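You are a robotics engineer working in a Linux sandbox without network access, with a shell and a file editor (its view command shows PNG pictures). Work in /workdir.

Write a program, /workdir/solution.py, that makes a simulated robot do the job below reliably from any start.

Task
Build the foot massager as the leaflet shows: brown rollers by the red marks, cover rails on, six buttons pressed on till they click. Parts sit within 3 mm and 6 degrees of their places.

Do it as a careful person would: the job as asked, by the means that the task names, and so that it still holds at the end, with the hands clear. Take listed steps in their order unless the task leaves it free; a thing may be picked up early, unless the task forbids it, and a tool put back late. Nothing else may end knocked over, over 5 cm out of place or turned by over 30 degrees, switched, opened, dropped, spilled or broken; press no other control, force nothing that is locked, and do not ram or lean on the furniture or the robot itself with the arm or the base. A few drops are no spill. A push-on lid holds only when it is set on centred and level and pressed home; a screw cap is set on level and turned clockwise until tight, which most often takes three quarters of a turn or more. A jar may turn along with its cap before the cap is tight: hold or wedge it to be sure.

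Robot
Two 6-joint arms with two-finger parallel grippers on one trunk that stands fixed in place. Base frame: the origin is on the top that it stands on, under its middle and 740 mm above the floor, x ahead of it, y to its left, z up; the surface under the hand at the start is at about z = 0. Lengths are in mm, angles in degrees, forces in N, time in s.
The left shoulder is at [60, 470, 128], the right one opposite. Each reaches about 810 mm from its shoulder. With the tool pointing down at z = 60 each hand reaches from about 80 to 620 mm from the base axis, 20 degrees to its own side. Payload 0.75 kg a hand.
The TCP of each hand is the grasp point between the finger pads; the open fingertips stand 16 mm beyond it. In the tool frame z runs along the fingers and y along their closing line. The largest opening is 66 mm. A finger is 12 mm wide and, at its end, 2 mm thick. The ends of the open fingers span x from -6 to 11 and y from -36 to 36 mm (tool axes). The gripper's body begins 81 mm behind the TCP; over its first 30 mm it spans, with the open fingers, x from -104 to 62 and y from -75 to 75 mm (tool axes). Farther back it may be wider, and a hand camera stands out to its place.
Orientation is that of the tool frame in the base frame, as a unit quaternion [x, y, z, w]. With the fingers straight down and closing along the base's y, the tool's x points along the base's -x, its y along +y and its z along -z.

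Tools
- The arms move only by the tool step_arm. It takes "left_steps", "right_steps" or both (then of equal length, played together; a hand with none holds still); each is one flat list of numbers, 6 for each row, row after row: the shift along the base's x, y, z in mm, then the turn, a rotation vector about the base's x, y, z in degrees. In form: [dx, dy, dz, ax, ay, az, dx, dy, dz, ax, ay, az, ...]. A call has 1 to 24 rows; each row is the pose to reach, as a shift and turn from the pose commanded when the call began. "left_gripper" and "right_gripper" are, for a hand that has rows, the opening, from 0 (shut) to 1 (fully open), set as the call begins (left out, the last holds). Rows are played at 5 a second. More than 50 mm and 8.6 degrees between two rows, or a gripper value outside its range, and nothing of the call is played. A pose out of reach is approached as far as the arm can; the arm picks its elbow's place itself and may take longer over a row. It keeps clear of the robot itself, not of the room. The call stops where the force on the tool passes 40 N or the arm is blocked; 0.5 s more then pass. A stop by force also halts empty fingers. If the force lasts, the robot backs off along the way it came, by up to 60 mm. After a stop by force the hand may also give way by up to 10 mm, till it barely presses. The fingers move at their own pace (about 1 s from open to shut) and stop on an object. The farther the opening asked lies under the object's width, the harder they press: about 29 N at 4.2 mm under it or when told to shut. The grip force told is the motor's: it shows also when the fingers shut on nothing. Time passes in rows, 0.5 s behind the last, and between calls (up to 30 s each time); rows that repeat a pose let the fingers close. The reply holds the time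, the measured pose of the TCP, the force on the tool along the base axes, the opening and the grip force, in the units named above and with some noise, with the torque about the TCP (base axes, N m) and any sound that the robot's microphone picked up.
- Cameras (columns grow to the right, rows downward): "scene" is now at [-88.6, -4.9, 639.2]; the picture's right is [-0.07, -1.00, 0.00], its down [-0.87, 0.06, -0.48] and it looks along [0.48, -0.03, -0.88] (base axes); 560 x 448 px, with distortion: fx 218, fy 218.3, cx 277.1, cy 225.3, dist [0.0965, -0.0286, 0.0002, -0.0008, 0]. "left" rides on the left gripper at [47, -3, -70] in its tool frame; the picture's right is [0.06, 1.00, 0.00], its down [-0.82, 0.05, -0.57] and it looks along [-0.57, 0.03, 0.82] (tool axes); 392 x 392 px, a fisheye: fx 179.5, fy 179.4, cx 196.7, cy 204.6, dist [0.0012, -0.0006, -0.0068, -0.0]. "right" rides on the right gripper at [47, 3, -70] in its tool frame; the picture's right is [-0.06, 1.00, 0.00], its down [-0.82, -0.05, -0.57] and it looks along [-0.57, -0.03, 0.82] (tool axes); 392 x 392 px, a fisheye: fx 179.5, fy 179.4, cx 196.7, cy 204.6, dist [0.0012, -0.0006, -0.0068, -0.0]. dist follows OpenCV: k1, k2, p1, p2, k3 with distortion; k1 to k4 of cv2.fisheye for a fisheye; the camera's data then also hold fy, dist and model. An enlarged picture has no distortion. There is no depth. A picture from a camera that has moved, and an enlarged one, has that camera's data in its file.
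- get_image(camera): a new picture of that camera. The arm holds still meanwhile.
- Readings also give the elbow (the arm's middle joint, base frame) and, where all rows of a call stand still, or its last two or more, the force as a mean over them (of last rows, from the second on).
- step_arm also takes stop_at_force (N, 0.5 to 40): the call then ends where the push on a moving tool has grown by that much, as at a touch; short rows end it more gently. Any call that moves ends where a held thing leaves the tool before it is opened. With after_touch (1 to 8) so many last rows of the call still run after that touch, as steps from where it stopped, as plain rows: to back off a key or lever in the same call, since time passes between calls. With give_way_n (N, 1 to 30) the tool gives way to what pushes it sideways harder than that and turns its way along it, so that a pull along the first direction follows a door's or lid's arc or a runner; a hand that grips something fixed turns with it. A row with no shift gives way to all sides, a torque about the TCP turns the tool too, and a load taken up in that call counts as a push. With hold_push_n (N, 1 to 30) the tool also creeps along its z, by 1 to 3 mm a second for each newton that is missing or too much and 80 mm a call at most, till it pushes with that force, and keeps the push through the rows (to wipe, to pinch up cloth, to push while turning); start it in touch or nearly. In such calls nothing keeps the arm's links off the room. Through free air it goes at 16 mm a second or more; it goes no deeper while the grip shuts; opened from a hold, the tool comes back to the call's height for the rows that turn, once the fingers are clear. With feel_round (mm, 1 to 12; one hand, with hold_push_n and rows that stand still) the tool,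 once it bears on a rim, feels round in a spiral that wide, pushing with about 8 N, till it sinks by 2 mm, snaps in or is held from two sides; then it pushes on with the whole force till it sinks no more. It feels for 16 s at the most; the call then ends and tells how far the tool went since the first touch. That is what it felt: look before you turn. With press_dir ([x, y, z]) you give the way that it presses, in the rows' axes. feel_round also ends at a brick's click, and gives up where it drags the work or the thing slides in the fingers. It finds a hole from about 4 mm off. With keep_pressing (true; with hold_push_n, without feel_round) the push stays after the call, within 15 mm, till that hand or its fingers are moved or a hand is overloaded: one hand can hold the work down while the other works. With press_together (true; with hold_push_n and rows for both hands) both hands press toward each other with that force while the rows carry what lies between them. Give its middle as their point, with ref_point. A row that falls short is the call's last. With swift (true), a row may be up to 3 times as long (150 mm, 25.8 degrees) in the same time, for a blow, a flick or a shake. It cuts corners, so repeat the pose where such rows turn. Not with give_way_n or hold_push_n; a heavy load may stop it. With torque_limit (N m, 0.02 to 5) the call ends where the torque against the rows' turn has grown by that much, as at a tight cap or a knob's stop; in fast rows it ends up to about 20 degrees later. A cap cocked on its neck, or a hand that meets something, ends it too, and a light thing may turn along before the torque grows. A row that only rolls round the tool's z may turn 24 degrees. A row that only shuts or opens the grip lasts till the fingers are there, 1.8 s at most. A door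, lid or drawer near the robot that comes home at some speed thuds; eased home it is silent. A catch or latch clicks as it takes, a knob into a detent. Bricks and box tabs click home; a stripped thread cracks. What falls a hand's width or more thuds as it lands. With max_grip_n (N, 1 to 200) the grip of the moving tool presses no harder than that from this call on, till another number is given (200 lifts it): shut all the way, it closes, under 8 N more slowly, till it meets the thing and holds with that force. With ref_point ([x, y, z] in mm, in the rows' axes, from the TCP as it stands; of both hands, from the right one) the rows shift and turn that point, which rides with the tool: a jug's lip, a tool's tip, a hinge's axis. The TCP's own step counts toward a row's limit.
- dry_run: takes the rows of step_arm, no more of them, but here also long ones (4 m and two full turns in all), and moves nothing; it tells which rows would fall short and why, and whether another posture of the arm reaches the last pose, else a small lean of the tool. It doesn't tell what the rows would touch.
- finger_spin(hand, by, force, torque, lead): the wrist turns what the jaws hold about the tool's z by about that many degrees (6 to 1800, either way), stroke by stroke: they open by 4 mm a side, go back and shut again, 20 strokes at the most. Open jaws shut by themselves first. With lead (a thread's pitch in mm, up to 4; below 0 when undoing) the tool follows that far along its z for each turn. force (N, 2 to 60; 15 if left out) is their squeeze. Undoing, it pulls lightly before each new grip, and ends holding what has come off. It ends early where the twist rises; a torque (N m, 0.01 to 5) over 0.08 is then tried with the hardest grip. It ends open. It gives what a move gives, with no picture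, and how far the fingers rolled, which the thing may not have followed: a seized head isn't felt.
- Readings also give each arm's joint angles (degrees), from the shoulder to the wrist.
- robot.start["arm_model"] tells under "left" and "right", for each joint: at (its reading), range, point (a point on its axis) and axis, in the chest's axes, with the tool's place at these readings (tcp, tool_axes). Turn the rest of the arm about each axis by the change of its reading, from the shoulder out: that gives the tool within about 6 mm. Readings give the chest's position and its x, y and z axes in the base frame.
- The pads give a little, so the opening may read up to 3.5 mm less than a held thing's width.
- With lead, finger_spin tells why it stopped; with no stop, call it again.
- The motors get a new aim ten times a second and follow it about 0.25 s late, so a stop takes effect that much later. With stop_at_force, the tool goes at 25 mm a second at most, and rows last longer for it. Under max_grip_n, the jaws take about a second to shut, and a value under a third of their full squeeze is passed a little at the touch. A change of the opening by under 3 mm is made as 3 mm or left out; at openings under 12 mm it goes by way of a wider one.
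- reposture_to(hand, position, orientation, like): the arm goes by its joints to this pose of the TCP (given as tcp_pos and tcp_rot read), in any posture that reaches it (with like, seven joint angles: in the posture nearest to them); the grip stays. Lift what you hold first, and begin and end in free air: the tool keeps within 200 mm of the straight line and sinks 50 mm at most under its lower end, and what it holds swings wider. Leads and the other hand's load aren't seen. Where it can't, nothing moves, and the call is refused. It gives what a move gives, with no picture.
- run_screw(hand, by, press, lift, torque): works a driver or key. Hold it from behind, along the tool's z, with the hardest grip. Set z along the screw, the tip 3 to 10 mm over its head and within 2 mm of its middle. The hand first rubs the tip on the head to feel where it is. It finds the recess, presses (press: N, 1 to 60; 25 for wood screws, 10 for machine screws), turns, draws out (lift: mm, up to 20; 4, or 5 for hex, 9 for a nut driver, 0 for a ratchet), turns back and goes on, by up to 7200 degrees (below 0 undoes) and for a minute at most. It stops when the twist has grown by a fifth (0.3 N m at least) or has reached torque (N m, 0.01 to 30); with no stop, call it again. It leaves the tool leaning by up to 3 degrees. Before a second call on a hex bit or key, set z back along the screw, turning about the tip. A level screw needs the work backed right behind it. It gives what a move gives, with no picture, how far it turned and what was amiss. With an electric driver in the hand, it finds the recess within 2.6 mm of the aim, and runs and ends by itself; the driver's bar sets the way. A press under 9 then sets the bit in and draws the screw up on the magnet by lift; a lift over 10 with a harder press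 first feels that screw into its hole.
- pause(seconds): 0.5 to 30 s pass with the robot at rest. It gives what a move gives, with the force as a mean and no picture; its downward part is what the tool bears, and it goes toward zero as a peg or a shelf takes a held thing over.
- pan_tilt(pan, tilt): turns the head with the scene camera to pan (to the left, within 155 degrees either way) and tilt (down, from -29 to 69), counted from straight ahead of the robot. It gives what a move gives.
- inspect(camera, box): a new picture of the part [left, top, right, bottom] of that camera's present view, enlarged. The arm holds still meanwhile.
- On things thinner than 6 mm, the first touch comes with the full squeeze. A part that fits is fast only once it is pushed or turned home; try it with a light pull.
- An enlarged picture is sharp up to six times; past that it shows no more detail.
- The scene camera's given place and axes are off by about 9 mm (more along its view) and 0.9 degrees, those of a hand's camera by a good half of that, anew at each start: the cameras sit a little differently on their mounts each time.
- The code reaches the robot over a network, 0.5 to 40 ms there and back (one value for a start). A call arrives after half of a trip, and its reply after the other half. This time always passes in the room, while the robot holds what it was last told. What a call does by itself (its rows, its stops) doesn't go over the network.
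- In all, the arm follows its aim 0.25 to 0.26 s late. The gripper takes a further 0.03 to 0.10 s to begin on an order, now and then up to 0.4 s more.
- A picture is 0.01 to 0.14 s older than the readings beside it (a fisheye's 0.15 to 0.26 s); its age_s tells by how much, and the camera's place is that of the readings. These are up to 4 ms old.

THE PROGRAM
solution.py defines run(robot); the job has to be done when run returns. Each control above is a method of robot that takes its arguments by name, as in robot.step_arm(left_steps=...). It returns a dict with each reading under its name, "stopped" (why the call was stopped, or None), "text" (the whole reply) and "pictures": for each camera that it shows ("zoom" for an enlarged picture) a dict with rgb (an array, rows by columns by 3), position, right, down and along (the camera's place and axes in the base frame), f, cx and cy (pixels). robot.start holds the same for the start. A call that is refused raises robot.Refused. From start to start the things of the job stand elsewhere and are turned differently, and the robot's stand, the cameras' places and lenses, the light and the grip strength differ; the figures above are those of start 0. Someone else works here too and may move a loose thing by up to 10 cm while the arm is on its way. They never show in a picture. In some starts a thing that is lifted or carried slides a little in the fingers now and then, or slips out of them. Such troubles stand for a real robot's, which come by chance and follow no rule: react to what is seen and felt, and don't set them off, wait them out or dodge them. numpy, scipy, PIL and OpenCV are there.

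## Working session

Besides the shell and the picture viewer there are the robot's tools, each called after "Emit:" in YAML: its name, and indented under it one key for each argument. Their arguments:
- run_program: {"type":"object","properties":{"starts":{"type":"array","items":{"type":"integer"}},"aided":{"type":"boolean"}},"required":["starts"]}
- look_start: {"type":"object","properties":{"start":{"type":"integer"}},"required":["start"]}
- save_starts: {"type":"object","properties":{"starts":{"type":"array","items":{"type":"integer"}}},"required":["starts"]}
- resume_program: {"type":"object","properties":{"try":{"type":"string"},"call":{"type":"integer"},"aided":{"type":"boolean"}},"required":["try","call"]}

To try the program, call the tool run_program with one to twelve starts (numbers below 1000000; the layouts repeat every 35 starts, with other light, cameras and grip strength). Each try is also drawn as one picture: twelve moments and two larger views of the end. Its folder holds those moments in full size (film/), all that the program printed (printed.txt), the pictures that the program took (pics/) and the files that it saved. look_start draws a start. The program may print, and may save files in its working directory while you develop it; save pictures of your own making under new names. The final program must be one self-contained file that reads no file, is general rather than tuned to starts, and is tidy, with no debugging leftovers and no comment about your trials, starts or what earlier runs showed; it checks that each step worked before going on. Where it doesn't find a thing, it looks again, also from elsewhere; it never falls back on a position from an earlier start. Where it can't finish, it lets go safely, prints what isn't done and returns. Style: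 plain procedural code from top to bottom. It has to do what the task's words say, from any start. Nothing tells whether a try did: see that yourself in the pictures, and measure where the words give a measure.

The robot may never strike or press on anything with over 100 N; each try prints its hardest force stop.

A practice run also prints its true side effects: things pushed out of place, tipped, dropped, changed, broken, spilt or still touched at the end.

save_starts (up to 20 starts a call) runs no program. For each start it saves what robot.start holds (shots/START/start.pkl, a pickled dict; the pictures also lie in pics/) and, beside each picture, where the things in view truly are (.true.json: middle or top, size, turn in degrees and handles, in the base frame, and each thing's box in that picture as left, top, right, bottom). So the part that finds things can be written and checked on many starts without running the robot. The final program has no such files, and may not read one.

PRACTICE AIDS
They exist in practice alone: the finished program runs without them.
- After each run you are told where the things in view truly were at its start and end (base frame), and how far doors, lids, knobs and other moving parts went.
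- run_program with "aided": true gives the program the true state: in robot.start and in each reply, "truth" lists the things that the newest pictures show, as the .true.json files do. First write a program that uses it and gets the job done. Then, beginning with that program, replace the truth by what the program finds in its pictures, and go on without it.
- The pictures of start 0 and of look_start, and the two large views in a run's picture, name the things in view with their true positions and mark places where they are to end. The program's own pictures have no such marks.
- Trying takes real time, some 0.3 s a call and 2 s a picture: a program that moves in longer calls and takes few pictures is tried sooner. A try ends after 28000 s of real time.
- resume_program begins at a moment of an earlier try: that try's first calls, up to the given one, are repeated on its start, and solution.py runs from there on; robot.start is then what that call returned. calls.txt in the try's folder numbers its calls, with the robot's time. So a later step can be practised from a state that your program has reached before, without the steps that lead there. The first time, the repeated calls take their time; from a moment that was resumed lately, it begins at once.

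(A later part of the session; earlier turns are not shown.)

```bash
cd /workdir; cat > dev/bad.sh <<'E'
#!/bin/sh
# only the unusual lines of runs
for r in "$@"; do echo "== $r"; grep "STOPPED\|EMPTY\|-> None\|-> False\|held False\|sits False\|NOT FOUND\|survey\|press False\|Traceback\|Error\|thud\|calibrate False\|NOTE" /workdir/runs/$r/printed.txt | sed 's/  */ /g; s/\[ /[/g' | cut -c1-${W:-110} | tail -n +4; 
grep "lower" /workdir/runs/$r/printed.txt | sed 's/\[ */[/g; s/  */ /g' | awk '{if ($6>2.5) printf "%s%s ", $1, "h" $6} END {print ""}'; done
E
chmod +x dev/bad.sh; dev/bad.sh 021_start47 021_start54 021_start61 021_start67 021_start43 021_start39
```

```text
== 021_start47
[389 634s] fit_on -> False
[763 1155s] press False [-0.17 5.79 0.32] [-5.78 -13.43 25.52]
[764 1158s] fit_on -> False
[775 1180s] set_down -> False False
[783 1186s] survey True [('rai', 377, 25), ('but', 162, -359), ('but', 435, -353), ('but', 484, -331), ('but',
[871 1354s] press False [0.49 0.95 -0.29] [-3.35 -14.96 18.8 ]
[872 1357s] fit_on -> False
[901 1409s] EMPTY HAND (62.3 -93.5 40.8|-135 72)
[903 1414s] take -> None
[911 1420s] survey True [('rai', 377, 25), ('but', 435, -402), ('but', 435, -353), ('but', 51, -98), ('but', 3
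[954 1516s] fit_on -> False
[992 1585s] press False [-2.93 0.85 5.24] [0.61 -1.05 10.41]
[999 1597s] press False [-1.83 0.77 5.02] [-0.6 2.36 12.19]
[1011 1628s] press False [-0.24 -2.2 3.73] [-1.77 10.2 25.79]
[1012 1631s] fit_on -> False
[1055 1708s] take -> None
[1062 1715s] survey True [('rai', 377, 25), ('but', 435, -353), ('but', 51, -98), ('but', 377, -91), ('but', 5
[1067 1731s] take -> None
[1074 1738s] survey True [('rai', 377, 25), ('but', 435, -353), ('but', 51, -98), ('but', 377, -91), ('but', 5
[1091 1778s] EMPTY HAND (64.9 -93.4 72.1|-133 76)
[1093 1784s] take -> None
[1101 1790s] survey True [('rai', 377, 25), ('but', 435, -353), ('but', 51, -98), ('but', 377, -91), ('but', 5
[1196 1969s] survey True [('rai', 377, 25), ('but', 377, -91), ('but', 557, -128)]
[200h9.18 [344h8.49 [475h22.32 [488h22.48 [504h22.68 [516h23.48 [529h23.35 [645h15.98 [772h6.3 
== 021_start54
[44 82s] survey True [('rai', 338, 305), ('rai', 331, 383), ('rai', 353, -326), ('rib', 238, 222), ('rib', 307
[50 82s] survey True [('rai', 334, 376), ('rai', 341, 298), ('rai', 356, -328), ('rib', 243, 217), ('rib', 310
[763 1159s] set_down -> False False
[772 1167s] survey True [('rai', 484, 0), ('but', 74, 103), ('but', 463, -116)]
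[788 1202s] EMPTY HAND (74.8 99.8 71.3|105 60)
[790 1208s] take -> None
[797 1212s] survey True [('rai', 484, 0), ('but', 74, 101), ('but', 463, -116)]
[801 1225s] take -> None
[808 1231s] survey True [('rai', 484, 0), ('but', 74, 103), ('but', 463, -116)]
[824 1266s] EMPTY HAND (85.2 89.5 82.4|105 62)
[826 1272s] take -> None
[833 1276s] survey True [('rai', 484, 0), ('but', 74, 101), ('but', 463, -116)]
[837 1289s] take -> None
[844 1295s] survey True [('rai', 484, 0), ('but', 74, 101), ('but', 463, -116)]
[860 1330s] EMPTY HAND (81.1 105.4 61.1|104 59)
[862 1335s] take -> None
[869 1340s] survey True [('rai', 484, 0), ('but', 74, 101), ('but', 463, -116)]
[873 1352s] take -> None
[880 1358s] survey True [('rai', 484, 0), ('but', 74, 101), ('but', 463, -116)]
[904 1404s] f207_frame NOT FOUND
[913 1414s] survey True [('rai', 484, 0), ('but', 463, -116)]
[920 1428s] f212_frame NOT FOUND
[929 1438s] survey True [('rai', 481, -4)]
[936 1452s] f217_frame NOT FOUND
[945 1463s] survey True [('rai', 481, -4)]
[966 1512s] press False [6.66 -2.3 1.99] [3.06 -1.71 19.29]
[967 1516s] fit_on -> False
[1020 1602s] survey True [('rai', 481, 0), ('but', 463, -116)]
[479h19.04 [491h20.13 [501h20.15 [518h21.5 [760h6.93 
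== 021_start61
[50 86s] survey True [('rai', 363, 396), ('rai', 361, 343), ('rai', 356, -283), ('rib', 231, 276), ('rib', 455
[723 1092s] STOPPED stopped in row 5 (right hand): the held thing left the tool; the commanded pose is now the
[723 1092s] EMPTY HAND (481.5 -392.4 102.8|-105 123)
[723 1092s] held False (3.5 0.6 7.3|180 30) open 0.0
[723 1092s] set_down -> False False
[730 1097s] survey True [('but', 334, -116), ('but', 433, -424), ('but', 94, -144), ('but', 471, -353), ('but'
[836 1331s] press False [0.09 -1.69 8.56] [0.05 -0.19 9.52]
[848 1362s] press False [0.12 -1.75 8.83] [0.31 -0.43 9.47]
[860 1394s] press False [-0.83 -1.18 8.65] [0.3 -0.66 9.11]
[873 1427s] press False [0.43 -0.27 8.75] [0.46 -0.9 9.13]
[874 1429s] fit_on -> False
[911 1510s] press False [-0.25 -0.71 9.22] [0.33 -0.39 9.57]
[924 1543s] press False [0.77 -1.86 8.77] [0.45 -1.11 9.17]
[932 1569s] press False [0.28 -1.77 8.9 ] [0.73 -0.85 9.49]
[945 1602s] press False [-0.14 0.01 9.25] [0.43 -1.04 9.14]
[946 1604s] fit_on -> False
[983 1686s] press False [0.02 -2.22 9.18] [0.15 -0.15 9.53]
[994 1716s] press False [-0.43 -3.27 9.23] [0.12 -0.14 9.21]
[1006 1748s] press False [0.85 -2.17 8.56] [0.21 -0.26 9.37]
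[1019 1781s] press False [-0.68 -0.91 8.91] [0.78 -0.66 9.49]
[1020 1783s] fit_on -> False
[1064 1877s] take -> None
[1071 1883s] survey True [('but', 334, -113), ('but', 364, 2), ('but', 471, -353), ('but', 559, -118)]
[1076 1900s] take -> None
[1084 1909s] survey True [('but', 334, -113), ('but', 364, 2), ('but', 471, -353), ('but', 559, -121)]
[1089 1926s] take -> None
[1097 1936s] survey True [('but', 334, -113), ('but', 364, 2), ('but', 471, -353)]
[1102 1951s] take -> None
[1109 1956s] survey True [('but', 334, -113), ('but', 364, 2), ('but', 471, -353)]
[1114 1972s] take -> None
[1122 1981s] survey True [('but', 334, -113), ('but', 364, 2), ('but', 471, -353)]
[1127 1996s] take -> None
[1134 2001s] survey True [('but', 334, -113), ('but', 364, 2), ('but', 471, -353)]
[1200 2122s] survey True [('but', 334, -113), ('but', 397, 121), ('but', 364, 2), ('but', 559, -123)]
[158h6.68 [211h8.72 [258h16.2 [305h16.85 [318h16.89 
== 021_start67
[331 518s] fit_on -> False
[627 922s] press False [-0.85 0.2 0.74] [-7.24 -12.4 20.8 ]
[628 925s] fit_on -> False
[694 1046s] take -> None
[702 1051s] survey True [('but', 372, -364), ('but', 150, 80), ('but', 434, -334), ('but', 491, -314), ('but',
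[847 1321s] set_down -> False False
[856 1328s] survey True [('but', 519, -68), ('but', 145, -103), ('but', 51, 131)]
[946 1513s] press False [2.94 -2.37 -1.71] [-11.77 8.45 24.83]
[947 1517s] fit_on -> False
[994 1595s] press False [0.37 -2.15 0.83] [-14.2 10.06 25.47]
[995 1598s] fit_on -> False
[1041 1679s] take -> None
[1049 1688s] survey True [('but', 488, 171), ('but', 519, -68), ('but', 94, 106)]
[1110 1810s] survey True [('but', 503, 50), ('but', 519, -68), ('but', 488, 171)]
[377h2.69 [393h13.52 [410h13.48 [467h21.58 [844h7.63 
== 021_start43
[49 83s] survey True [('rai', 384, 393), ('rai', 376, 341), ('rai', 361, -285), ('rib', 322, 271), ('rib', 396
[61 114s] STOPPED stopped in row 7 (right hand): the held thing left the tool; the commanded pose is now the m
[61 114s] EMPTY HAND (325.7 -197.2 58.5|-91 91)
[61 114s] held False (3.8 -0.0 4.3|180 90) open 0.0
[62 115s] EMPTY HAND (325.7 -197.3 58.5|-91 91)
[64 120s] take -> None
[72 126s] survey True [('rai', 384, 393), ('rai', 371, 343), ('rai', 361, -288), ('rib', 322, 271), ('rib', 39
[194 331s] fit_on -> False
[260 445s] STOPPED stopped in row 9 (left hand): the held thing left the tool; the commanded pose is now the m
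[260 445s] EMPTY HAND (523.1 225.3 44.9|-104 90)
[260 445s] held False (4.6 0.0 3.8|180 90) open 0.0
[261 446s] EMPTY HAND (523.2 225.2 45.0|-104 90)
[263 451s] take -> None
[271 456s] survey True [('rai', 373, 341), ('rai', 384, 393), ('rai', 361, -285), ('rib', 258, 286), ('rib', 4
[380 626s] fit_on -> False
[575 944s] take -> None
[583 952s] survey True [('rai', 373, 341), ('rai', 386, 391), ('rai', 361, -285), ('rib', 182, 87), ('but', 16
[854 1322s] fit_on -> False
[983 1547s] set_down -> False False
[991 1553s] survey True [('rai', 509, -12), ('but', 309, -366), ('but', 102, 32)]
[1189 1910s] press False [8.08 -12.02 -0.09] [-1.9 2.2 14.31]
[1190 1914s] fit_on -> False
[1200 1934s] set_down -> False False
[1208 1940s] survey True [('rai', 509, -12), ('but', 155, 133), ('but', 428, 116), ('but', 314, 149)]
[1243 2000s] survey True [('rai', 504, -30), ('but', 544, 80), ('but', 428, 116)]
[302h5.22 [319h9.34 [340h9.06 [362h5.72 [379h2.97 [426h5.51 [518h6.24 [653h5.58 [980h16.45 [1045h3.08 [1197h9.05 
== 021_start39
[681 995s] fit_on -> False
[689 1008s] EMPTY HAND (129.8 103.9 38.8|-15 92)
[690 1009s] EMPTY HAND (129.1 106.2 37.5|-15 92)
[691 1010s] EMPTY HAND (128.9 110.1 34.1|-15 92)
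[692 1012s] EMPTY HAND (129.3 110.6 30.4|-15 92)
[693 1013s] EMPTY HAND (129.7 110.9 27.2|-15 91)
[694 1014s] EMPTY HAND (129.9 111.0 26.6|-15 91)
[695 1016s] EMPTY HAND (130.0 110.8 26.5|-15 91)
[696 1017s] EMPTY HAND (130.1 110.6 26.4|-15 91)
[697 1019s] EMPTY HAND (129.9 110.6 26.6|-15 91)
[702 1026s] take -> None
[710 1036s] survey True [('rai', 95, 132), ('but', 430, -366), ('but', 114, -338), ('but', 162, -379), ('but',
[716 1054s] take -> None
[725 1065s] survey True [('rai', 95, 132), ('but', 430, -366), ('but', 162, -381), ('but', 114, -338), ('but',
[738 1084s] fit_on -> False
[761 1135s] STOPPED stopped in row 8 (left hand): the held thing left the tool; the commanded pose is now the 
[761 1135s] EMPTY HAND (366.6 159.7 41.6|-1 90)
[761 1135s] held False (-41.6 0.0 10.6|180 90) open 0.0
[762 1136s] EMPTY HAND (366.2 160.1 41.6|-1 90)
[764 1141s] take -> None
[773 1150s] survey True [('rai', 326, 162), ('but', 114, -338), ('but', 430, -366), ('but', 162, -379), ('but'
[787 1178s] STOPPED stopped in row 7 (left hand): the held thing left the tool; the commanded pose is now the 
[787 1178s] EMPTY HAND (366.2 160.2 106.3|-1 91)
[788 1182s] EMPTY HAND (279.1 68.7 107.6|102 90)
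[788 1182s] held False (-42.3 -0.9 11.0|-179 90) open 0.0
[788 1182s] fit_on -> False
[788 1182s] set_down -> False False
[795 1187s] survey True [('rai', 341, 160), ('but', 162, -379), ('but', 430, -366), ('but', 324, -334), ('but'
[871 1295s] fit_on -> False
[1004 1520s] press False [-3.66 16.11 -3.03] [-0.12 2.28 8.54]
[1005 1524s] fit_on -> False
[1018 1552s] set_down -> False False
[1027 1563s] survey True [('but', 430, -366), ('but', 371, -334), ('but', 390, 15), ('but', 430, -422)]
[1061 1622s] press False [1.68 0.88 -2.17] [-6.46 -13.16 26.63]
[1062 1626s] fit_on -> False
[1341 2161s] survey True [('but', 299, 126), ('but', 337, -70)]
[111h3.03 [268h6.43 [285h6.51 [299h5.66 [319h5.93 [371h4.7 [463h6.76 [520h20.81 [537h21.89 [594h21.29 [650h20.35 [670h4.1 [827h22.54 [1015h8.83 
```

```bash
cd /workdir; ls; ls src dev runs | head -120; wc -l src/*.py solution.py
```

```text
__pycache__
dev
mk.sh
old
pics
runs
shots
solution.py
src
start0
tools.py
v
dev:
an2.py
an2b.py
an3.py
an4.py
an4b.py
an7.py
an7b.py
an8.py
bad.sh
base.py
blob.py
blob.txt
blob17.py
blob17.txt
e1.py
e2.py
e3.py
e4.py
e5.py
e6.py
e7.py
e8.py
e9.py
ehead.py
g1.py
g2.py
g3.py
g4.py
g5.py
g6.py
g7.py
geo_frame.py
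geo_frame2.py
h1.py
h2.py
h3.py
h4.py
h5.py
h6.py
h7.py
h8.py
h9.py
kin0.py
leaf.py
lib.py
m.py
p1.py
p2.py
p3.py
p4.py
s1.py
s2.py
s3.py
sum.sh
tail.py
vis0.py
x.py
x1.py
x2.py

runs:
002_start1
004_start0
005_start0
006_start0
007_start0
008_start0
009_start12
009_start26
009_start27
009_start31
009_start4
009_start5
010_start0
011_start0
012_start0
013_start2
013_start40
014_start2
014_start40
015_start2
015_start40
016_start26
016_start5
017_start7
018_start7
019_start12
019_start5
020_start5
021_start39
021_start43
021_start47
021_start54
021_start61
021_start67

src:
00_head.py
10_geometry.py
20_shapes.py
30_edges.py
40_arm.py
50_survey.py
60_room.py
70_plan.py
80_job.py
    41 src/00_head.py
    63 src/10_geometry.py
   161 src/20_shapes.py
   200 src/30_edges.py
   136 src/40_arm.py
   133 src/50_survey.py
   302 src/60_room.py
   154 src/70_plan.py
   283 src/80_job.py
  1552 solution.py
  3025 total
```

```bash
cd /workdir; cat src/00_head.py src/10_geometry.py src/20_shapes.py
```

```text
"""Builds the foot massager: eight rollers into the frame, three rails over them, six buttons on the pegs.

Lengths are in mm and angles in degrees. A pose is a 4 x 4 matrix. A thing is a dict with its kind and
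its pose. The own x of a roller, rail or button runs along its length or axis (a button's from the hole
to the dome). The frame's own x runs along the rollers, and its red marks lie towards its own -y.
"""
import itertools

import cv2
import numpy as np
from numpy.linalg import inv, norm
from scipy.optimize import least_squares
from scipy.spatial.transform import Rotation

ROWS = ("smooth", "ribbed", "green", "ribbed")
ROLLERS = ("smooth", "ribbed", "green")
WALLS, SLOTS, PEGS = (-111.3, 0.0, 111.3), (-68.25, -22.75, 22.75, 68.25), (-93.2, 93.2)
PLATE_TOP, SLOT_FLOOR, AXLE_HEIGHT, WALL_TOP, PEG_TOP = 11.6, 26.3, 30.4, 35.6, 57.0

SHOULDER, UPPER_ARM, FOREARM, WRIST_TO_TOOL = (60.0, 470.0, 128.0), (59.5, 0.0, 300.0), 300.0, 199.7
LOWEST, HIGHEST = np.array([-165, -95, 30, -120, 12, -167]), np.array([165, 67, 171, 120, 122, 167])
SAG, PLAY = np.array([0, -0.87, -0.27, 0, -0.07, 0]), np.array([0.2, 0.85, 0.5, 0.22, 0.25, 0.3])
PARK, TRAVEL_HEIGHT = (260, 420, 280), 85
UP = np.array([0.0, 0.0, 1.0])
DOWN = np.diag([-1.0, 1.0, -1.0])
RESTING = {"smooth": 15.7, "ribbed": 15.7, "green": 15.7, "rail": 6.0, "button": 9.0}
WIDTHS = {"smooth": 31.5, "ribbed": 31.5, "green": 31.5, "rail": 22.0, "button": 21.0}
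UPRIGHT = dict.fromkeys(RESTING, np.eye(3)) | {"button": np.array([[0, 0, -1], [0, 1, 0], [1, 0, 0.0]])}
REDNESS = {"smooth": 0.7, "ribbed": 0.7, "green": -0.7, "rail": 0.7, "button": 0.7, "axle": -0.7, "mat": -0.7}
GATES = {"smooth": 21.5, "ribbed": 21.5, "green": 21.5, "rail": 23.5, "button": 11.0}
AIMS = dict.fromkeys(ROLLERS, (1.3, 1.3, 0.4, 0.4, 0.4, 1)) | {"rail": (1.6, 1.6, 0.4, 0.6, 0.6, 3),
                                                               "button": (1.1, 1.1, 0.4, 0.3, 0.3, 0.05)}
MISSES = ((0, 0, 0), (0, 0, 0), (1.3, 0, 0), (-1.3, 0, 0), (0, 1.2, 0), (0, -1.2, 0), (0, 0, 0))
DEPTHS = dict.fromkeys(ROLLERS, (4, 6, 10.5)) | {"rail": (10.5, 12.5), "button": (8, 10)}
SQUEEZES = ((11, 0), (7, 0), (5, 1), (4, 3), (4, 6))
FINGER_MIDDLE, RELAY, CARE = 3.6, 3.0, 1.5
LEAFLET_HALF, MAT_HALF, BASKET_HEIGHT = (3, 214, 153), (145, 105, 4), 92
CELL = 2.5
CELLS = np.stack(np.meshgrid(np.arange(-10, 690, CELL), np.arange(-510, 600, CELL), 0, indexing="ij"), -1)[:, :, 0]


# ---------------------------------------------------------------- poses

def turn(vector):
    """Rotation matrices of rotation vectors."""
    vector = np.asarray(vector, float)
    return Rotation.from_rotvec(vector.reshape(-1, 3), degrees=True).as_matrix().reshape(vector.shape + (3,))


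def about(axis, angle):
    """Rotation matrices about "x", "y" or "z"."""
    return turn(np.multiply.outer(angle, np.eye(3)["xyz".index(axis)]))


def pose(R=np.eye(3), p=(0, 0, 0)):
    T = np.zeros(np.broadcast_shapes(np.shape(R)[:-2], np.shape(p)[:-1]) + (4, 4))
    T[..., :3, :3], T[..., :3, 3], T[..., 3, 3] = R, p, 1
    return T


def twist(x):
    """The pose of a shift and a turn, given as six numbers."""
    x = np.asarray(x, float)
    return pose(turn(x[..., 3:]), x[..., :3])


def gap(T1, T0):
    """Shift and turn, along the outer axes, that lead from T0 to T1."""
    R = T1[..., :3, :3] @ np.swapaxes(T0[..., :3, :3], -1, -2)
    vector = Rotation.from_matrix(R.reshape(-1, 3, 3)).as_rotvec(degrees=True).reshape(R.shape[:-1])
    return np.concatenate([T1[..., :3, 3] - T0[..., :3, 3], vector], -1)


def moved(T, x):
    """T after a shift, and a turn about its own origin, along the outer axes."""
    x = np.asarray(x, float)
    return pose(turn(x[..., 3:]) @ T[..., :3, :3], T[..., :3, 3] + x[..., :3])


def raised(T, height):
    return pose(T[..., :3, :3], T[..., :3, 3] + height * UP)


def carry(T, points):
    points = np.asarray(points, float)
    return points @ np.swapaxes(T[..., :3, :3], -1, -2) + (T[:3, 3] if T.ndim == 2 else T[..., None, :3, 3])


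def unit(v):
    return v / (norm(v, axis=-1, keepdims=True) + 1e-12)


def angle_between(a, b):
    return np.degrees(np.arccos(np.clip((unit(a) * unit(b)).sum(-1), -1, 1)))


def heading(v):
    return np.degrees(np.arctan2(v[..., 1], v[..., 0]))


def grid(*axes):
    return np.stack(np.meshgrid(*axes, indexing="ij"), -1).reshape(-1, len(axes)).astype(float)


# ---------------------------------------------------------------- shapes

def body_profile(kind):
    """Places along the axis of a turned part's body, and its radius there."""
    if kind == "button":
        corners = np.array(BUTTON_SECTION)
        pieces = [np.linspace(a, b, int(norm(b - a) / 0.8), endpoint=False) for a, b in zip(corners, corners[1:])]
        return np.concatenate(pieces + [corners[-1:]]).T
    s = np.linspace(-BODY_END, BODY_END, 73)
    inner, outer, shape = BODIES[kind]
    if kind == "smooth":
        return s, np.interp(abs(s), [shape, BODY_END], [outer, inner])
    return s, inner + (outer - inner) * abs(np.sin(np.pi * s / RIBS[kind])) ** shape


BUTTON_SECTION = ((-9, 9.0), (-6.4, 10.45), (3.3, 10.45), (7.1, 8.0), (9.2, 0.1))
BODIES = {"smooth": (13.8, 15.9, 31.2), "ribbed": (13.3, 16.0, 1), "green": (13.3, 15.8, 0.8)}
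BODY_END = 43.55
RIBS = {"ribbed": BODY_END / 6, "green": BODY_END / 3}
PROFILES = {kind: body_profile(kind) for kind in ROLLERS + ("button",)}
AXLE_END, AXLE_RADIUS, RAIL_HALF, RAIL_HOLE, BUTTON_HOLE, PEG_RADIUS = 53.0, 3.25, (105, 11, 5.9), 4.6, 4.3, 3.95
FINGERTIP = 14.2


def finger_section(back):
    """The span of a finger in the tool's x, and outwards from the opening, so far behind its tip."""
    return -1.35 - 0.363 * back, 8.63 + 0.19 * back + 0.7 * np.maximum(back - 45, 0), 0.1 * back, 1.6 + 0.457 * back


def thing_size(thing):
    """How far the thing reaches from its origin."""
    if "half" in thing:
        return norm(thing["half"])
    return {"button": 14, "frame": 170, "rail": 108, "fingers": 110}.get(thing["kind"], 56)


def box_distance(P, half, middle=(0, 0, 0)):
    d = np.abs(P - middle) - half
    return np.maximum(np.maximum(d[..., 0], d[..., 1]), d[..., 2])


def distance(thing, points):
    """About how far the points lie from the thing; below zero inside it."""
    P = carry(inv(thing["pose"]), points)
    kind, x, y, z = thing["kind"], P[..., 0], P[..., 1], P[..., 2]
    if kind in PROFILES:
        s, r = PROFILES[kind]
        body = np.maximum(np.hypot(y, z) - np.interp(x, s, r), abs(x) - s[-1])
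        if kind == "button":
            return np.maximum(body, norm(P, axis=-1) - 12.2)
        return np.minimum(body, np.maximum(np.hypot(y, z) - AXLE_RADIUS, abs(x) - AXLE_END))
    if kind == "rail":
        return np.maximum(box_distance(P, RAIL_HALF), RAIL_HOLE - np.hypot(abs(x) - PEGS[1], y))
    if kind == "frame":
        x, y = np.minimum(abs(x), abs(abs(x) - WALLS[2])), abs(y)
        beside = np.minimum(np.minimum(abs(y - SLOTS[2]), abs(y - SLOTS[3])) - 4.8, 105 - y)
        teeth = np.maximum(np.maximum(-beside, z - WALL_TOP), z - WALL_TOP + 2 - beside)
        wall = np.maximum(np.maximum(x - 11, y - 105), np.minimum(z - SLOT_FLOOR, teeth))
        peg = np.maximum(np.hypot(x, y - PEGS[1]) - PEG_RADIUS, z - PEG_TOP)
        return np.minimum(np.minimum(wall, peg), box_distance(P, (123, 105, PLATE_TOP)))
    if kind == "fingers":
        y, back = abs(y) - thing["opening"] / 2, FINGERTIP - z
        x0, x1, y0, y1 = finger_section(back)
        slider = box_distance(np.stack([x, y, back], -1), (25, 20, 20), (-1, 27, 69))
        return np.minimum(slider, np.max([-back, back - 50, x0 - x, x - x1, y0 - y, y - y1], axis=0))
    if kind == "post":
        return np.maximum(np.hypot(x, y) - thing["half"][0], abs(z) - thing["half"][2])
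    return box_distance(P, thing["half"])


def lines(ends, step):
    """Points along straight edges, and the edges' directions."""
    points, directions = [], []
    for a, b in np.array(ends, float):
        count = max(2, int(norm(b - a) / step))
        points.append(a + np.outer(np.arange(1, count + 1) / (count + 1), b - a))
        directions.append(np.tile(unit(b - a), (count, 1)))
    return np.concatenate(points), np.concatenate(directions)


def circle(middle, radius, axis, count):
    a = np.radians(np.arange(count) * 360 / count)
    ring = np.roll(np.stack([0 * a, np.cos(a), np.sin(a)], 1), "xyz".index(axis), 1)
    return middle + radius * ring, np.cross(np.eye(3)["xyz".index(axis)], ring)


def turned_contour(s, r, eye, steps=48):
    """Where the rays from the eye graze a body turned about x, and the contour's direction there."""
    ds, dr = np.repeat(np.diff(s), 2), np.repeat(np.diff(r), 2)
    a = np.radians(np.linspace(0, 360, steps + 1))
    ring, axis = np.stack([0 * a, np.cos(a), np.sin(a)], 1), np.array([1.0, 0, 0])
    P = np.repeat(s, 2)[1:-1, None, None] * axis + np.repeat(r, 2)[1:-1, None, None] * ring
    N = unit(ds[:, None, None] * ring - dr[:, None, None] * axis)
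    facing, both, found = ((eye - P) * N).sum(2), np.concatenate([P, N], 2), []
    for i, j in ((np.s_[:-1], np.s_[1:]), (np.s_[::2, :-1], np.s_[::2, 1:])):
        at = facing[i] * facing[j] < 0
        t = (facing[i][at] / (facing[i][at] - facing[j][at]))[:, None]
        found.append(both[i][at] * (1 - t) + both[j][at] * t)
    P, N = np.split(np.concatenate(found), 2, 1)
    return P, unit(np.cross(N, eye - P))


def frame_edges():
    ends = []
    for s in (-1, 1):
        for z in (1, PLATE_TOP - 1):
            ends += [[(-121, 106 * s, z), (121, 106 * s, z)], [(124 * s, -103, z), (124 * s, 103, z)]]
        ends += [[(19 * s, y, 11.8), (92.3 * s, y, 11.8)] for y in (-103.3, -91.2)]
        ends += [[(x * s, -103.3, 11.8), (x * s, -91.2, 11.8)] for x in (19, 92.3)]
    teeth = list(zip([-105] + [y + 4.8 for y in SLOTS], [y - 4.8 for y in SLOTS] + [105]))
    for wall in WALLS:
        for x in (wall - 11, wall + 11):
            ends.append([(x, -105, PLATE_TOP), (x, 105, PLATE_TOP)])
            ends += [[(x, a + 2, WALL_TOP), (x, b - 2, WALL_TOP)] for a, b in teeth]
            ends += [[(x, y - 4.8, SLOT_FLOOR), (x, y + 4.8, SLOT_FLOOR)] for y in SLOTS]
        across = [(y, z) for a, b in teeth for y, z in ((a, WALL_TOP - 2), (a + 2, WALL_TOP),
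                                                        (b, WALL_TOP - 2), (b - 2, WALL_TOP))]
        across += [(y + d, SLOT_FLOOR) for y in SLOTS for d in (-4.8, 4.8)]
        ends += [[(wall - 11, y, z), (wall + 11, y, z)] for y, z in across]
    return lines(ends, 5)


FRAME_EDGES = frame_edges()


def outline(thing, eye):
    """Points on the edges that the thing shows to the eye, and the edges' directions, in its own axes."""
    kind, eye = thing["kind"], carry(inv(thing["pose"]), eye)
    if kind == "button":
        s, r = PROFILES[kind]
        pieces = [turned_contour(np.r_[s[0], s, s[-1]], np.r_[0, r, 0], eye, 72)]
        if eye[0] < s[0]:
            pieces += [circle([s[0], 0, 0], radius, "x", 24) for radius in (BUTTON_HOLE, r[0])]
    elif kind in ROLLERS:
        s, r = PROFILES[kind]
        end_s = np.r_[np.linspace(s[-1], AXLE_END - 1, 7), AXLE_END, AXLE_END]
        end_r = np.r_[[AXLE_RADIUS] * 7, AXLE_RADIUS - 1, 0]
        pieces = [turned_contour(np.r_[-end_s[::-1], s, end_s], np.r_[end_r[::-1], r, end_r], eye)]
        if abs(eye[0]) > s[-1] + 8:
            pieces.append(circle([np.sign(eye[0]) * s[-1], 0, 0], r[-1], "x", 24))
    elif kind == "rail":
        corners = grid(*[(-1, 1)] * 3) * RAIL_HALF
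        pieces = [lines([(a, b) for a, b in itertools.combinations(corners, 2) if (a != b).sum() == 1], 3)]
        pieces += [circle([x, 0, np.sign(eye[2]) * RAIL_HALF[2]], RAIL_HOLE, "z", 24) for x in PEGS]
    elif kind == "mat":
        corners = np.multiply([(1, 1, 1), (1, -1, 1), (-1, -1, 1), (-1, 1, 1)], MAT_HALF)
        pieces = [lines(list(zip(corners, np.roll(corners, 1, 0))), 3)]
    elif kind == "frame":
        pieces = [FRAME_EDGES]
        for x, y in grid(WALLS, PEGS):
            side = PEG_RADIUS * unit(np.cross(UP, eye - [x, y, 0]))
            ends = [[[x, y, WALL_TOP + 1] + d, [x, y, PEG_TOP] + d] for d in (side, -side)]
            pieces.append(lines(ends, 4))
    else:
        tip, outer, inner = finger_section(0), finger_section(30), finger_section(45)
        path = np.array([(outer[1], outer[3], -30), (tip[1], tip[3], 0), (tip[1], tip[2], 0), (tip[0], tip[2], 0),
                         (inner[0], inner[2], -45)]) + [0, thing["opening"] / 2, FINGERTIP]
        pieces = [lines(list(zip(side, side[1:])), 0.8) for side in (path, path * [1, -1, 1])]
    return [np.concatenate(part) for part in zip(*pieces)]
```

```bash
cd /workdir; cat src/30_edges.py src/40_arm.py
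```

```text
# ---------------------------------------------------------------- fitting shapes to pictures

def told_camera(picture):
    U, _, V = np.linalg.svd(np.stack([picture["right"], picture["down"], picture["along"]], 1))
    return pose(U @ V, picture["position"])


def make_view(picture, camera):
    """A picture with its camera's pose, brought to a common brightness."""
    image = picture["rgb"].astype(np.float32)
    image *= 150 / max(np.percentile(image[::4, ::4].max(2), 80), 40)
    return dict(picture, pose=camera, image=cv2.GaussianBlur(image, (0, 0), 0.7), fields={})


def pixels(view, points):
    X = carry(inv(view["pose"]), points)
    x, y, z = X[..., 0], X[..., 1], X[..., 2]
    if view.get("model") == "fisheye":
        r = np.hypot(x, y) + 1e-9
        t = np.minimum(np.arctan2(r, z), 1.6)
        scale = t * np.polyval(np.r_[view["dist"][::-1], 1], t * t) / r
    else:
        scale = 1 / np.maximum(z, 1e-3)
        if view.get("model") == "radial":
            k1, k2, _, _, k3 = view["dist"]
            scale = scale * np.polyval([k3, k2, k1, 1], np.minimum((x * x + y * y) * scale ** 2, 3))
    return np.stack([view["cx"] + view["f"] * scale * x, view["cy"] + view.get("fy", view["f"]) * scale * y], -1)


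def sample(image, uv, how=cv2.INTER_LINEAR):
    return cv2.remap(image, uv.astype(np.float32), None, how, borderMode=cv2.BORDER_REPLICATE)


def in_picture(view, uv, margin=4):
    inside = ((uv > margin) & (uv < np.array(view["rgb"].shape[1::-1]) - margin)).all(-1)
    if view.get("model") == "fisheye":
        inside &= norm(uv - [view["cx"], view["cy"]], axis=-1) < view["f"]
    return inside


def hidden(points, eye, things, margin):
    """Which of the points lie behind the things, or within the margin of doing so."""
    rays, lengths, result = unit(eye - points), norm(eye - points, axis=1)[:, None], np.zeros(len(points), bool)
    steps = np.r_[np.geomspace(0.8, 30, 22), np.arange(33, 150, 3)] + max(margin, 0) * 2
    for thing in things:
        size, offset = thing_size(thing), thing["pose"][:3, 3] - points
        near = ~result & (norm(np.cross(offset, rays), axis=1) < size) & ((offset * rays).sum(1) > -size)
        if near.any():
            skipped = np.maximum(lengths[near] - 165, 0) * (norm(thing["pose"][:3, 3] - eye) < 125)
            march = points[near, None] + rays[near, None] * np.minimum(skipped + steps, lengths[near] - 10)[..., None]
            result[near] = (distance(thing, march) < margin).any(1)
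    return result


def visible_edges(view, thing, others):
    """The points of the thing's edges that the view shows, and the edges' directions. Its rails count to a frame."""
    eye, found = view["pose"][:3, 3], []
    pieces = [thing] + [dict(part, pose=thing["pose"] @ part["pose"]) for part in thing.get("parts", [])]
    for piece in pieces:
        if piece is thing or piece["kind"] == "rail":
            P, D = outline(piece, eye)
            X, D = carry(piece["pose"], P), D @ piece["pose"][:3, :3].T
            keep = in_picture(view, pixels(view, X))
            keep[keep] = ~hidden(X[keep], eye, [other for other in others if other is not thing], 1.0)
            keep[keep] = ~hidden(X[keep], eye, [other for other in pieces if other is not piece], 0.2)
            keep[keep] = ~hidden(X[keep], eye, [piece], -0.15)
            found.append((X[keep], D[keep]))
    X, D = (np.concatenate(part) for part in zip(*found))
    cells = np.round(pixels(view, X) / pixels_per_mm(view, thing["pose"]) / (0.8 if thing["kind"] == "button" else 1.2))
    _, spaced = np.unique(cells @ [1, 1e4], return_index=True)
    return carry(inv(thing["pose"]), X[spaced]), D[spaced] @ thing["pose"][:3, :3]


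def edge_motion(view, T, P, D):
    """Pixels of edge points, the edges' normals there, and how the pixels move when the pose T changes."""
    uv = pixels(view, carry(T, P))
    normal = unit(pixels(view, carry(T, P + 0.1 * D)) - uv)[:, ::-1] * [1, -1]
    return uv, normal, (pixels(view, carry(T @ twist(0.01 * np.eye(6)), P)) - uv) / 0.01


def pixels_per_mm(view, T):
    return view["f"] / norm(T[:3, 3] - view["pose"][:3, 3])


def find_edges(view, uv, normal, reach):
    """How far along each normal the likeliest edge lies, and whether there is one."""
    steps = np.arange(-np.ceil(reach) - 1, reach + 1.5, 0.5)
    track = uv[:, None] + steps[:, None] * normal[:, None]
    sideways = (normal[:, ::-1] * [1, -1])[:, None]
    colours = sum(sample(view["image"], track + k * sideways, cv2.INTER_CUBIC) for k in (-1, 0, 1)) / 3
    change = norm(colours[:, 2:] - colours[:, :-2], axis=2)
    before, here, after, steps = change[:, :-2], change[:, 1:-1], change[:, 2:], steps[2:-2]
    merit = ((here >= before) & (here > after)) * np.minimum(here, 25) * np.exp(-1.4 * (steps / reach) ** 2)
    best = np.arange(len(uv)), merit.argmax(1)
    bend = np.minimum(before[best] - 2 * here[best] + after[best], -1e-6)
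    return steps[best[1]] + 0.25 * (before[best] - after[best]) / bend, (merit[best] > 0) & (here[best] > 4)


def refine(views, thing, others, spread, reaches=(2.0, 1.2, 0.6)):
    """The thing, moved till its edges lie on those in the views, with the share of them that is found.

    The spread tells how far off the given pose may be, along and about the thing's own axes."""
    fit, x, doubt = dict(thing, share=0.0, count=0), np.zeros(6), np.diag(np.asarray(spread, float) ** -2)
    others = [other for other in others if other is not thing]
    for reach in reaches:
        rows, offsets, widths, total = [np.zeros((0, 6))], [[]], [[]], 0
        for view in views:
            P, D = visible_edges(view, fit, others)
            if len(P):
                uv, normal, motion = edge_motion(view, fit["pose"], P, D)
                span = max(2.0, reach * pixels_per_mm(view, fit["pose"]))
                offset, found = find_edges(view, uv, normal, span)
                rows.append((motion * normal).sum(2).T[found])
                offsets.append(offset[found])
                widths.append(np.full(found.sum(), span / 4))
                total += len(P)
        A, b, width = np.concatenate(rows), np.concatenate(offsets), np.concatenate(widths)
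        if len(b) < 10:
            return dict(fit, share=0.0, count=0)
        step = np.zeros(6)
        for _ in range(12):
            weight = 0.25 / (width ** 2 + (A @ step - b) ** 2)
            sureness = A.T @ (A * weight[:, None]) + doubt
            step = np.linalg.solve(sureness, A.T @ (weight * b) - doubt @ x)
        x, count = x + step, (abs(A @ step - b) < 1.6 * width).sum()
        fit.update(pose=fit["pose"] @ twist(step), share=count / total, count=count, sureness=sureness)
    return fit


def edge_field(view, blur):
    """For each pixel, which way an edge runs through it (the angle is doubled) and which way it gets redder."""
    if blur not in view["fields"]:
        image = cv2.GaussianBlur(view["image"], (0, 0), blur)
        gx, gy = cv2.Sobel(image, -1, 1, 0) * blur / 12, cv2.Sobel(image, -1, 0, 1) * blur / 12
        xx, xy, yy = (gx * gx).sum(2), (gx * gy).sum(2), (gy * gy).sum(2)
        tint = np.log((image[..., 0] + 6) / (image[..., 1] + 6))
        redder = np.stack([cv2.Sobel(tint, -1, 1, 0), cv2.Sobel(tint, -1, 0, 1)], 2) * blur / 8
        view["fields"][blur] = np.dstack([np.stack([xx - yy, 2 * xy], 2) / (xx + yy + 16)[..., None],
                                          redder / np.hypot(norm(redder, axis=2), 0.04)[..., None]])
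    return view["fields"][blur]


def expected_edges(view, thing, others, blur):
    """The view's edge field, and for the thing's edges their pixels, normals, motion, weight and the field due."""
    P, D = visible_edges(view, thing, others)
    uv, normal, motion = edge_motion(view, thing["pose"], P, D)
    X, roller = carry(thing["pose"], P), thing["kind"] in ROLLERS
    across = unit(np.cross(X - view["pose"][:3, 3], D @ thing["pose"][:3, :3].T))
    inwards = (distance(thing, X + 0.8 * across) < -0.1) * 1.0 - (distance(thing, X - 0.8 * across) < -0.1)
    inwards *= np.sign(((pixels(view, X + across) - uv) * normal).sum(1))
    inwards *= np.where(roller & (abs(P[:, 0]) > BODY_END + 0.5), REDNESS["axle"], REDNESS.get(thing["kind"], 0))
    wanted = np.c_[normal[:, 0] ** 2 - normal[:, 1] ** 2, 2 * normal[:, 0] * normal[:, 1], inwards[:, None] * normal]
    field = edge_field(view, max(1.25, np.round(4 * blur * pixels_per_mm(view, thing["pose"])) / 4))
    return field, uv, normal, motion, 1.0 + 3 * (roller & (abs(P[:, 0]) > BODY_END - 2)), wanted.astype(np.float32)


def match(field, uv, wanted):
    """How well the field at these pixels is as wanted. The right change of tint counts for it, a wrong one hardly."""
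    terms = sample(field, uv) * wanted
    return terms[..., 0] + terms[..., 1] + np.maximum(terms[..., 2] + terms[..., 3], -0.1)


def agreement(views, thing, others):
    """How well the views bear the thing's edges out: about 0 if not at all, and about 1 if well."""
    total, weights = 0.0, 10.0
    for view in views:
        field, uv, _, _, weight, wanted = expected_edges(view, thing, others, 0.35)
        if len(uv):
            total, weights = total + match(field, uv[None], wanted)[0] @ weight, weights + weight.sum()
    return total / weights


def locate(views, thing, others, spread):
    """The thing, moved to where its edges agree best with the views, by a search over the spread."""
    rng, spread, clues = np.random.default_rng(0), np.asarray(spread, float), []
    for view in views:
        field, uv, normal, motion, weight, wanted = expected_edges(view, thing, others, 0.7)
        if len(uv) >= 10:
            A = (motion * normal).sum(2).T * spread
            leverage = ((A @ inv(A.T @ A + 30 * len(A) ** 0.5 * np.eye(6))) * A).sum(1)
            shares = np.cumsum(weight * (leverage + 0.5 * leverage.mean()))
            chosen = np.searchsorted(shares, (np.arange(160) + 0.5) / 160 * shares[-1])
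            clues.append((field, uv[chosen], motion[:, chosen], wanted[chosen]))
    if not clues:
        return thing
    tries = rng.normal(size=(4000, 6)) * rng.choice([0.3, 1, 1], (4000, 1))
    for k in range(10):
        score = np.mean([match(field, uv + np.tensordot(tries * spread, motion, 1), wanted).mean(1)
                         for field, uv, motion, wanted in clues], 0) - 0.003 * (tries ** 2).sum(1)
        best = tries[np.argsort(-score)[:20]]
        tries = np.r_[best, np.repeat(best, 25, 0) + rng.normal(size=(500, 6)) * 0.35 * 0.75 ** k]
    return dict(thing, pose=thing["pose"] @ twist(best[0] * spread))


def fit_shape(views, rough, others, spread, reaches=(1.5, 1.0, 0.7)):
    """The thing as the views show it near the rough pose, with how well they bear it out."""
    thing = locate(views, locate(views, rough, others, spread), others, np.multiply(spread, 0.5))
    thing = refine(views, thing, others, spread, reaches)
    return dict(thing, agreement=agreement(views, thing, others))

# ---------------------------------------------------------------- the arms

def forward(arm, q):
    """The tool's pose, the wrist and the elbow at the joint angles q."""
    upper = about("z", q[..., 0]) @ about("y", q[..., 1])
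    elbow, fore = arm["shoulder"] + upper @ UPPER_ARM, upper @ about("y", q[..., 2])
    wrist = elbow + FOREARM * fore[..., 2]
    R = fore @ about("z", q[..., 3]) @ about("y", q[..., 4]) @ about("z", q[..., 5])
    return pose(R, wrist + WRIST_TO_TOOL * R[..., 2]), wrist, elbow


def inverse(arm, T):
    """The joint angles for the tool's pose T. Out of reach, the arm is stretched straight towards it."""
    d = T[..., :3, 3] - WRIST_TO_TOOL * T[..., :3, 2] - arm["shoulder"]
    upper, kink = norm(UPPER_ARM), np.degrees(np.arctan2(UPPER_ARM[0], UPPER_ARM[2]))
    bend = np.arccos(np.clip(((d * d).sum(-1) - upper ** 2 - FOREARM ** 2) / (2 * upper * FOREARM), -1, 1))
    lean = angle_between(d, UP) - np.degrees(np.arctan2(FOREARM * np.sin(bend), upper + FOREARM * np.cos(bend)))
    fore = about("z", heading(d)) @ about("y", lean + np.degrees(bend))
    M = np.swapaxes(fore, -1, -2) @ T[..., :3, :3]
    return np.stack([heading(d), lean - kink, np.degrees(bend) + kink, heading(M[..., 2]),
                     angle_between(M[..., 2], UP), heading(M[..., 2, :] * [-1, 1, 1])], -1)


def read_tool(reply, hand):
    return pose(Rotation.from_quat(reply[hand + "_tcp_rot"]).as_matrix(), reply[hand + "_tcp_pos"])


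def make_arm(start, hand):
    side = 1 if hand == "left" else -1
    arm = {"hand": hand, "side": side, "shoulder": np.multiply(SHOULDER, [1, side, 1]), "offsets": np.zeros(6),
           "lens": start["pictures"][hand],
           "told mount": inv(read_tool(start, hand)) @ told_camera(start["pictures"][hand]),
           "opening": start[hand + "_opening"], "held": None, "way": np.zeros(6), "parked": False,
           "clicked": False}
    arm["q"], arm["mount"] = inverse(arm, read_tool(start, hand)), arm["told mount"]
    arm["command"] = arm["q"] + SAG
    return arm


def tool_pose(arm, q=None):
    """Where the tool truly is at the joint readings q."""
    return forward(arm, (arm["q"] if q is None else q) + arm["offsets"])[0]


def readings_for(arm, tool):
    return inverse(arm, tool) - arm["offsets"]


def fingers(arm, tool=None):
    return {"kind": "fingers", "pose": tool_pose(arm) if tool is None else tool, "opening": arm["opening"]}


def held_part(arm, tool=None):
    """The part in the hand, with its pose in the room."""
    return dict(arm["held"], pose=(tool_pose(arm) if tool is None else tool) @ arm["held"]["pose"])


def strain(arm, tools):
    """How ill these poses of the tool suit the arm; infinite where it can't take them."""
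    q = readings_for(arm, tools)
    room = np.minimum(q - LOWEST, HIGHEST - q).min(-1)
    room = np.where(tools[..., 1, 3] * arm["side"] > -240, room, -1)
    return np.where(room > 0, 2 * np.exp(-abs(room) / 10) + (q[..., 3] / 70) ** 2, np.inf)


def send(robot, arm, commands, **options):
    """Leads the arm through these commands, which are given as joint angles. Gives the last reply."""
    hand, poses = arm["hand"], forward(arm, np.vstack([arm["command"], commands]))[0]
    for i in range(0, len(commands), 24):
        rows = gap(poses[i + 1:i + 25], poses[i])
        reply = robot.step_arm(**{hand + "_steps": rows.ravel().tolist()}, **options)
        arm.update(q=inverse(arm, read_tool(reply, hand)), command=commands[i + len(rows) - 1], parked=False,
                   opening=reply[hand + "_opening"], clicked=arm["clicked"] or "snap" in str(reply.get("heard")),
                   force=np.array(reply.get(hand + "_mean force", reply[hand + "_wrist_force"])))
        if reply["stopped"] or "hold_push_n" in options:
            arm["command"] = arm["q"] + SAG
            break
    return reply


def arc(start, end, count, lift=0):
    """Joint angles that ease from start to end, with the upper arm lifted by so much on the way."""
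    t = np.linspace(0, 1, count + 1)
    q = start + np.outer(0.3 * t + 0.35 * (1 - np.cos(np.pi * t)), end - start)
    q[:, 1] -= lift * 4 * t * (1 - t)
    return q


def glide(robot, arm, command, pace=8, lift=0, rest=2, **options):
    """Eases the command to these joint angles, by pace mm a row at the most, and lets the arm come to rest."""
    for count in itertools.count(2):
        commands = arc(arm["command"], command, count, lift)
        poses = forward(arm, commands)[0]
        steps = gap(poses[1:], poses[:-1])
        if norm(steps[:, :3], axis=1).max() < pace and norm(steps[:, 3:], axis=1).max() < 7.5:
            return send(robot, arm, np.vstack([commands[1:]] + [command] * rest), **options)


def reach(robot, arm, tool, pace=12, lift=0, **options):
    """Moves the tool to this pose, with the play of the joints allowed for. Tells whether it went unhindered."""
    q = readings_for(arm, tool)
    arm["way"] = np.where(abs(q - arm["q"]) > 0.15, np.sign(q - arm["q"]), arm["way"])
    if lift:
        arm["way"][1] = 1
    reply = glide(robot, arm, q + SAG + 0.7 * PLAY * arm["way"], pace, lift, **options)
    return not reply["stopped"]


def nudge(robot, arm, anchor, goal, weights):
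    """One small correction that brings the anchor, a pose fixed to the tool, nearer to the goal."""
    here = tool_pose(arm) @ anchor
    J = (gap(tool_pose(arm, arm["q"] + 0.01 * np.eye(6)) @ anchor, here) * weights / 0.01).T
    step = np.linalg.solve(J.T @ J + np.diag([0.8, 4, 2, 0.5, 0.5, 0.3]) ** 2, J.T @ (gap(goal, here) * weights))
    turns_back = (np.sign(step) != arm["way"]) & (abs(step) > 0.05)
    arm["way"] = np.where(turns_back, np.sign(step), arm["way"])
    return glide(robot, arm, arm["command"] + 0.8 * step + turns_back * arm["way"] * PLAY, 3)


def settle(robot, arm, anchor, goal, weights, tries=8):
    """Corrects the arm till the anchor's weighted error is under 1. Tells whether that came about."""
    for attempt in range(tries + 1):
        if norm(gap(goal, tool_pose(arm) @ anchor) * weights) < 1:
            return True
        if attempt == tries or norm(arm["force"]) > 14 or nudge(robot, arm, anchor, goal, np.divide(weights, weights[0]))["stopped"]:
            return False


def relax(robot, arm):
    """Takes the push off the arm."""
    glide(robot, arm, arm["q"] + SAG + np.clip(arm["command"] - arm["q"] - SAG, -PLAY, PLAY) / 2, 6, rest=1)


def set_fingers(robot, arm, opening):
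    send(robot, arm, np.tile(arm["command"], (5, 1)), **{arm["hand"] + "_gripper": min(opening / 66, 1.0)})
```

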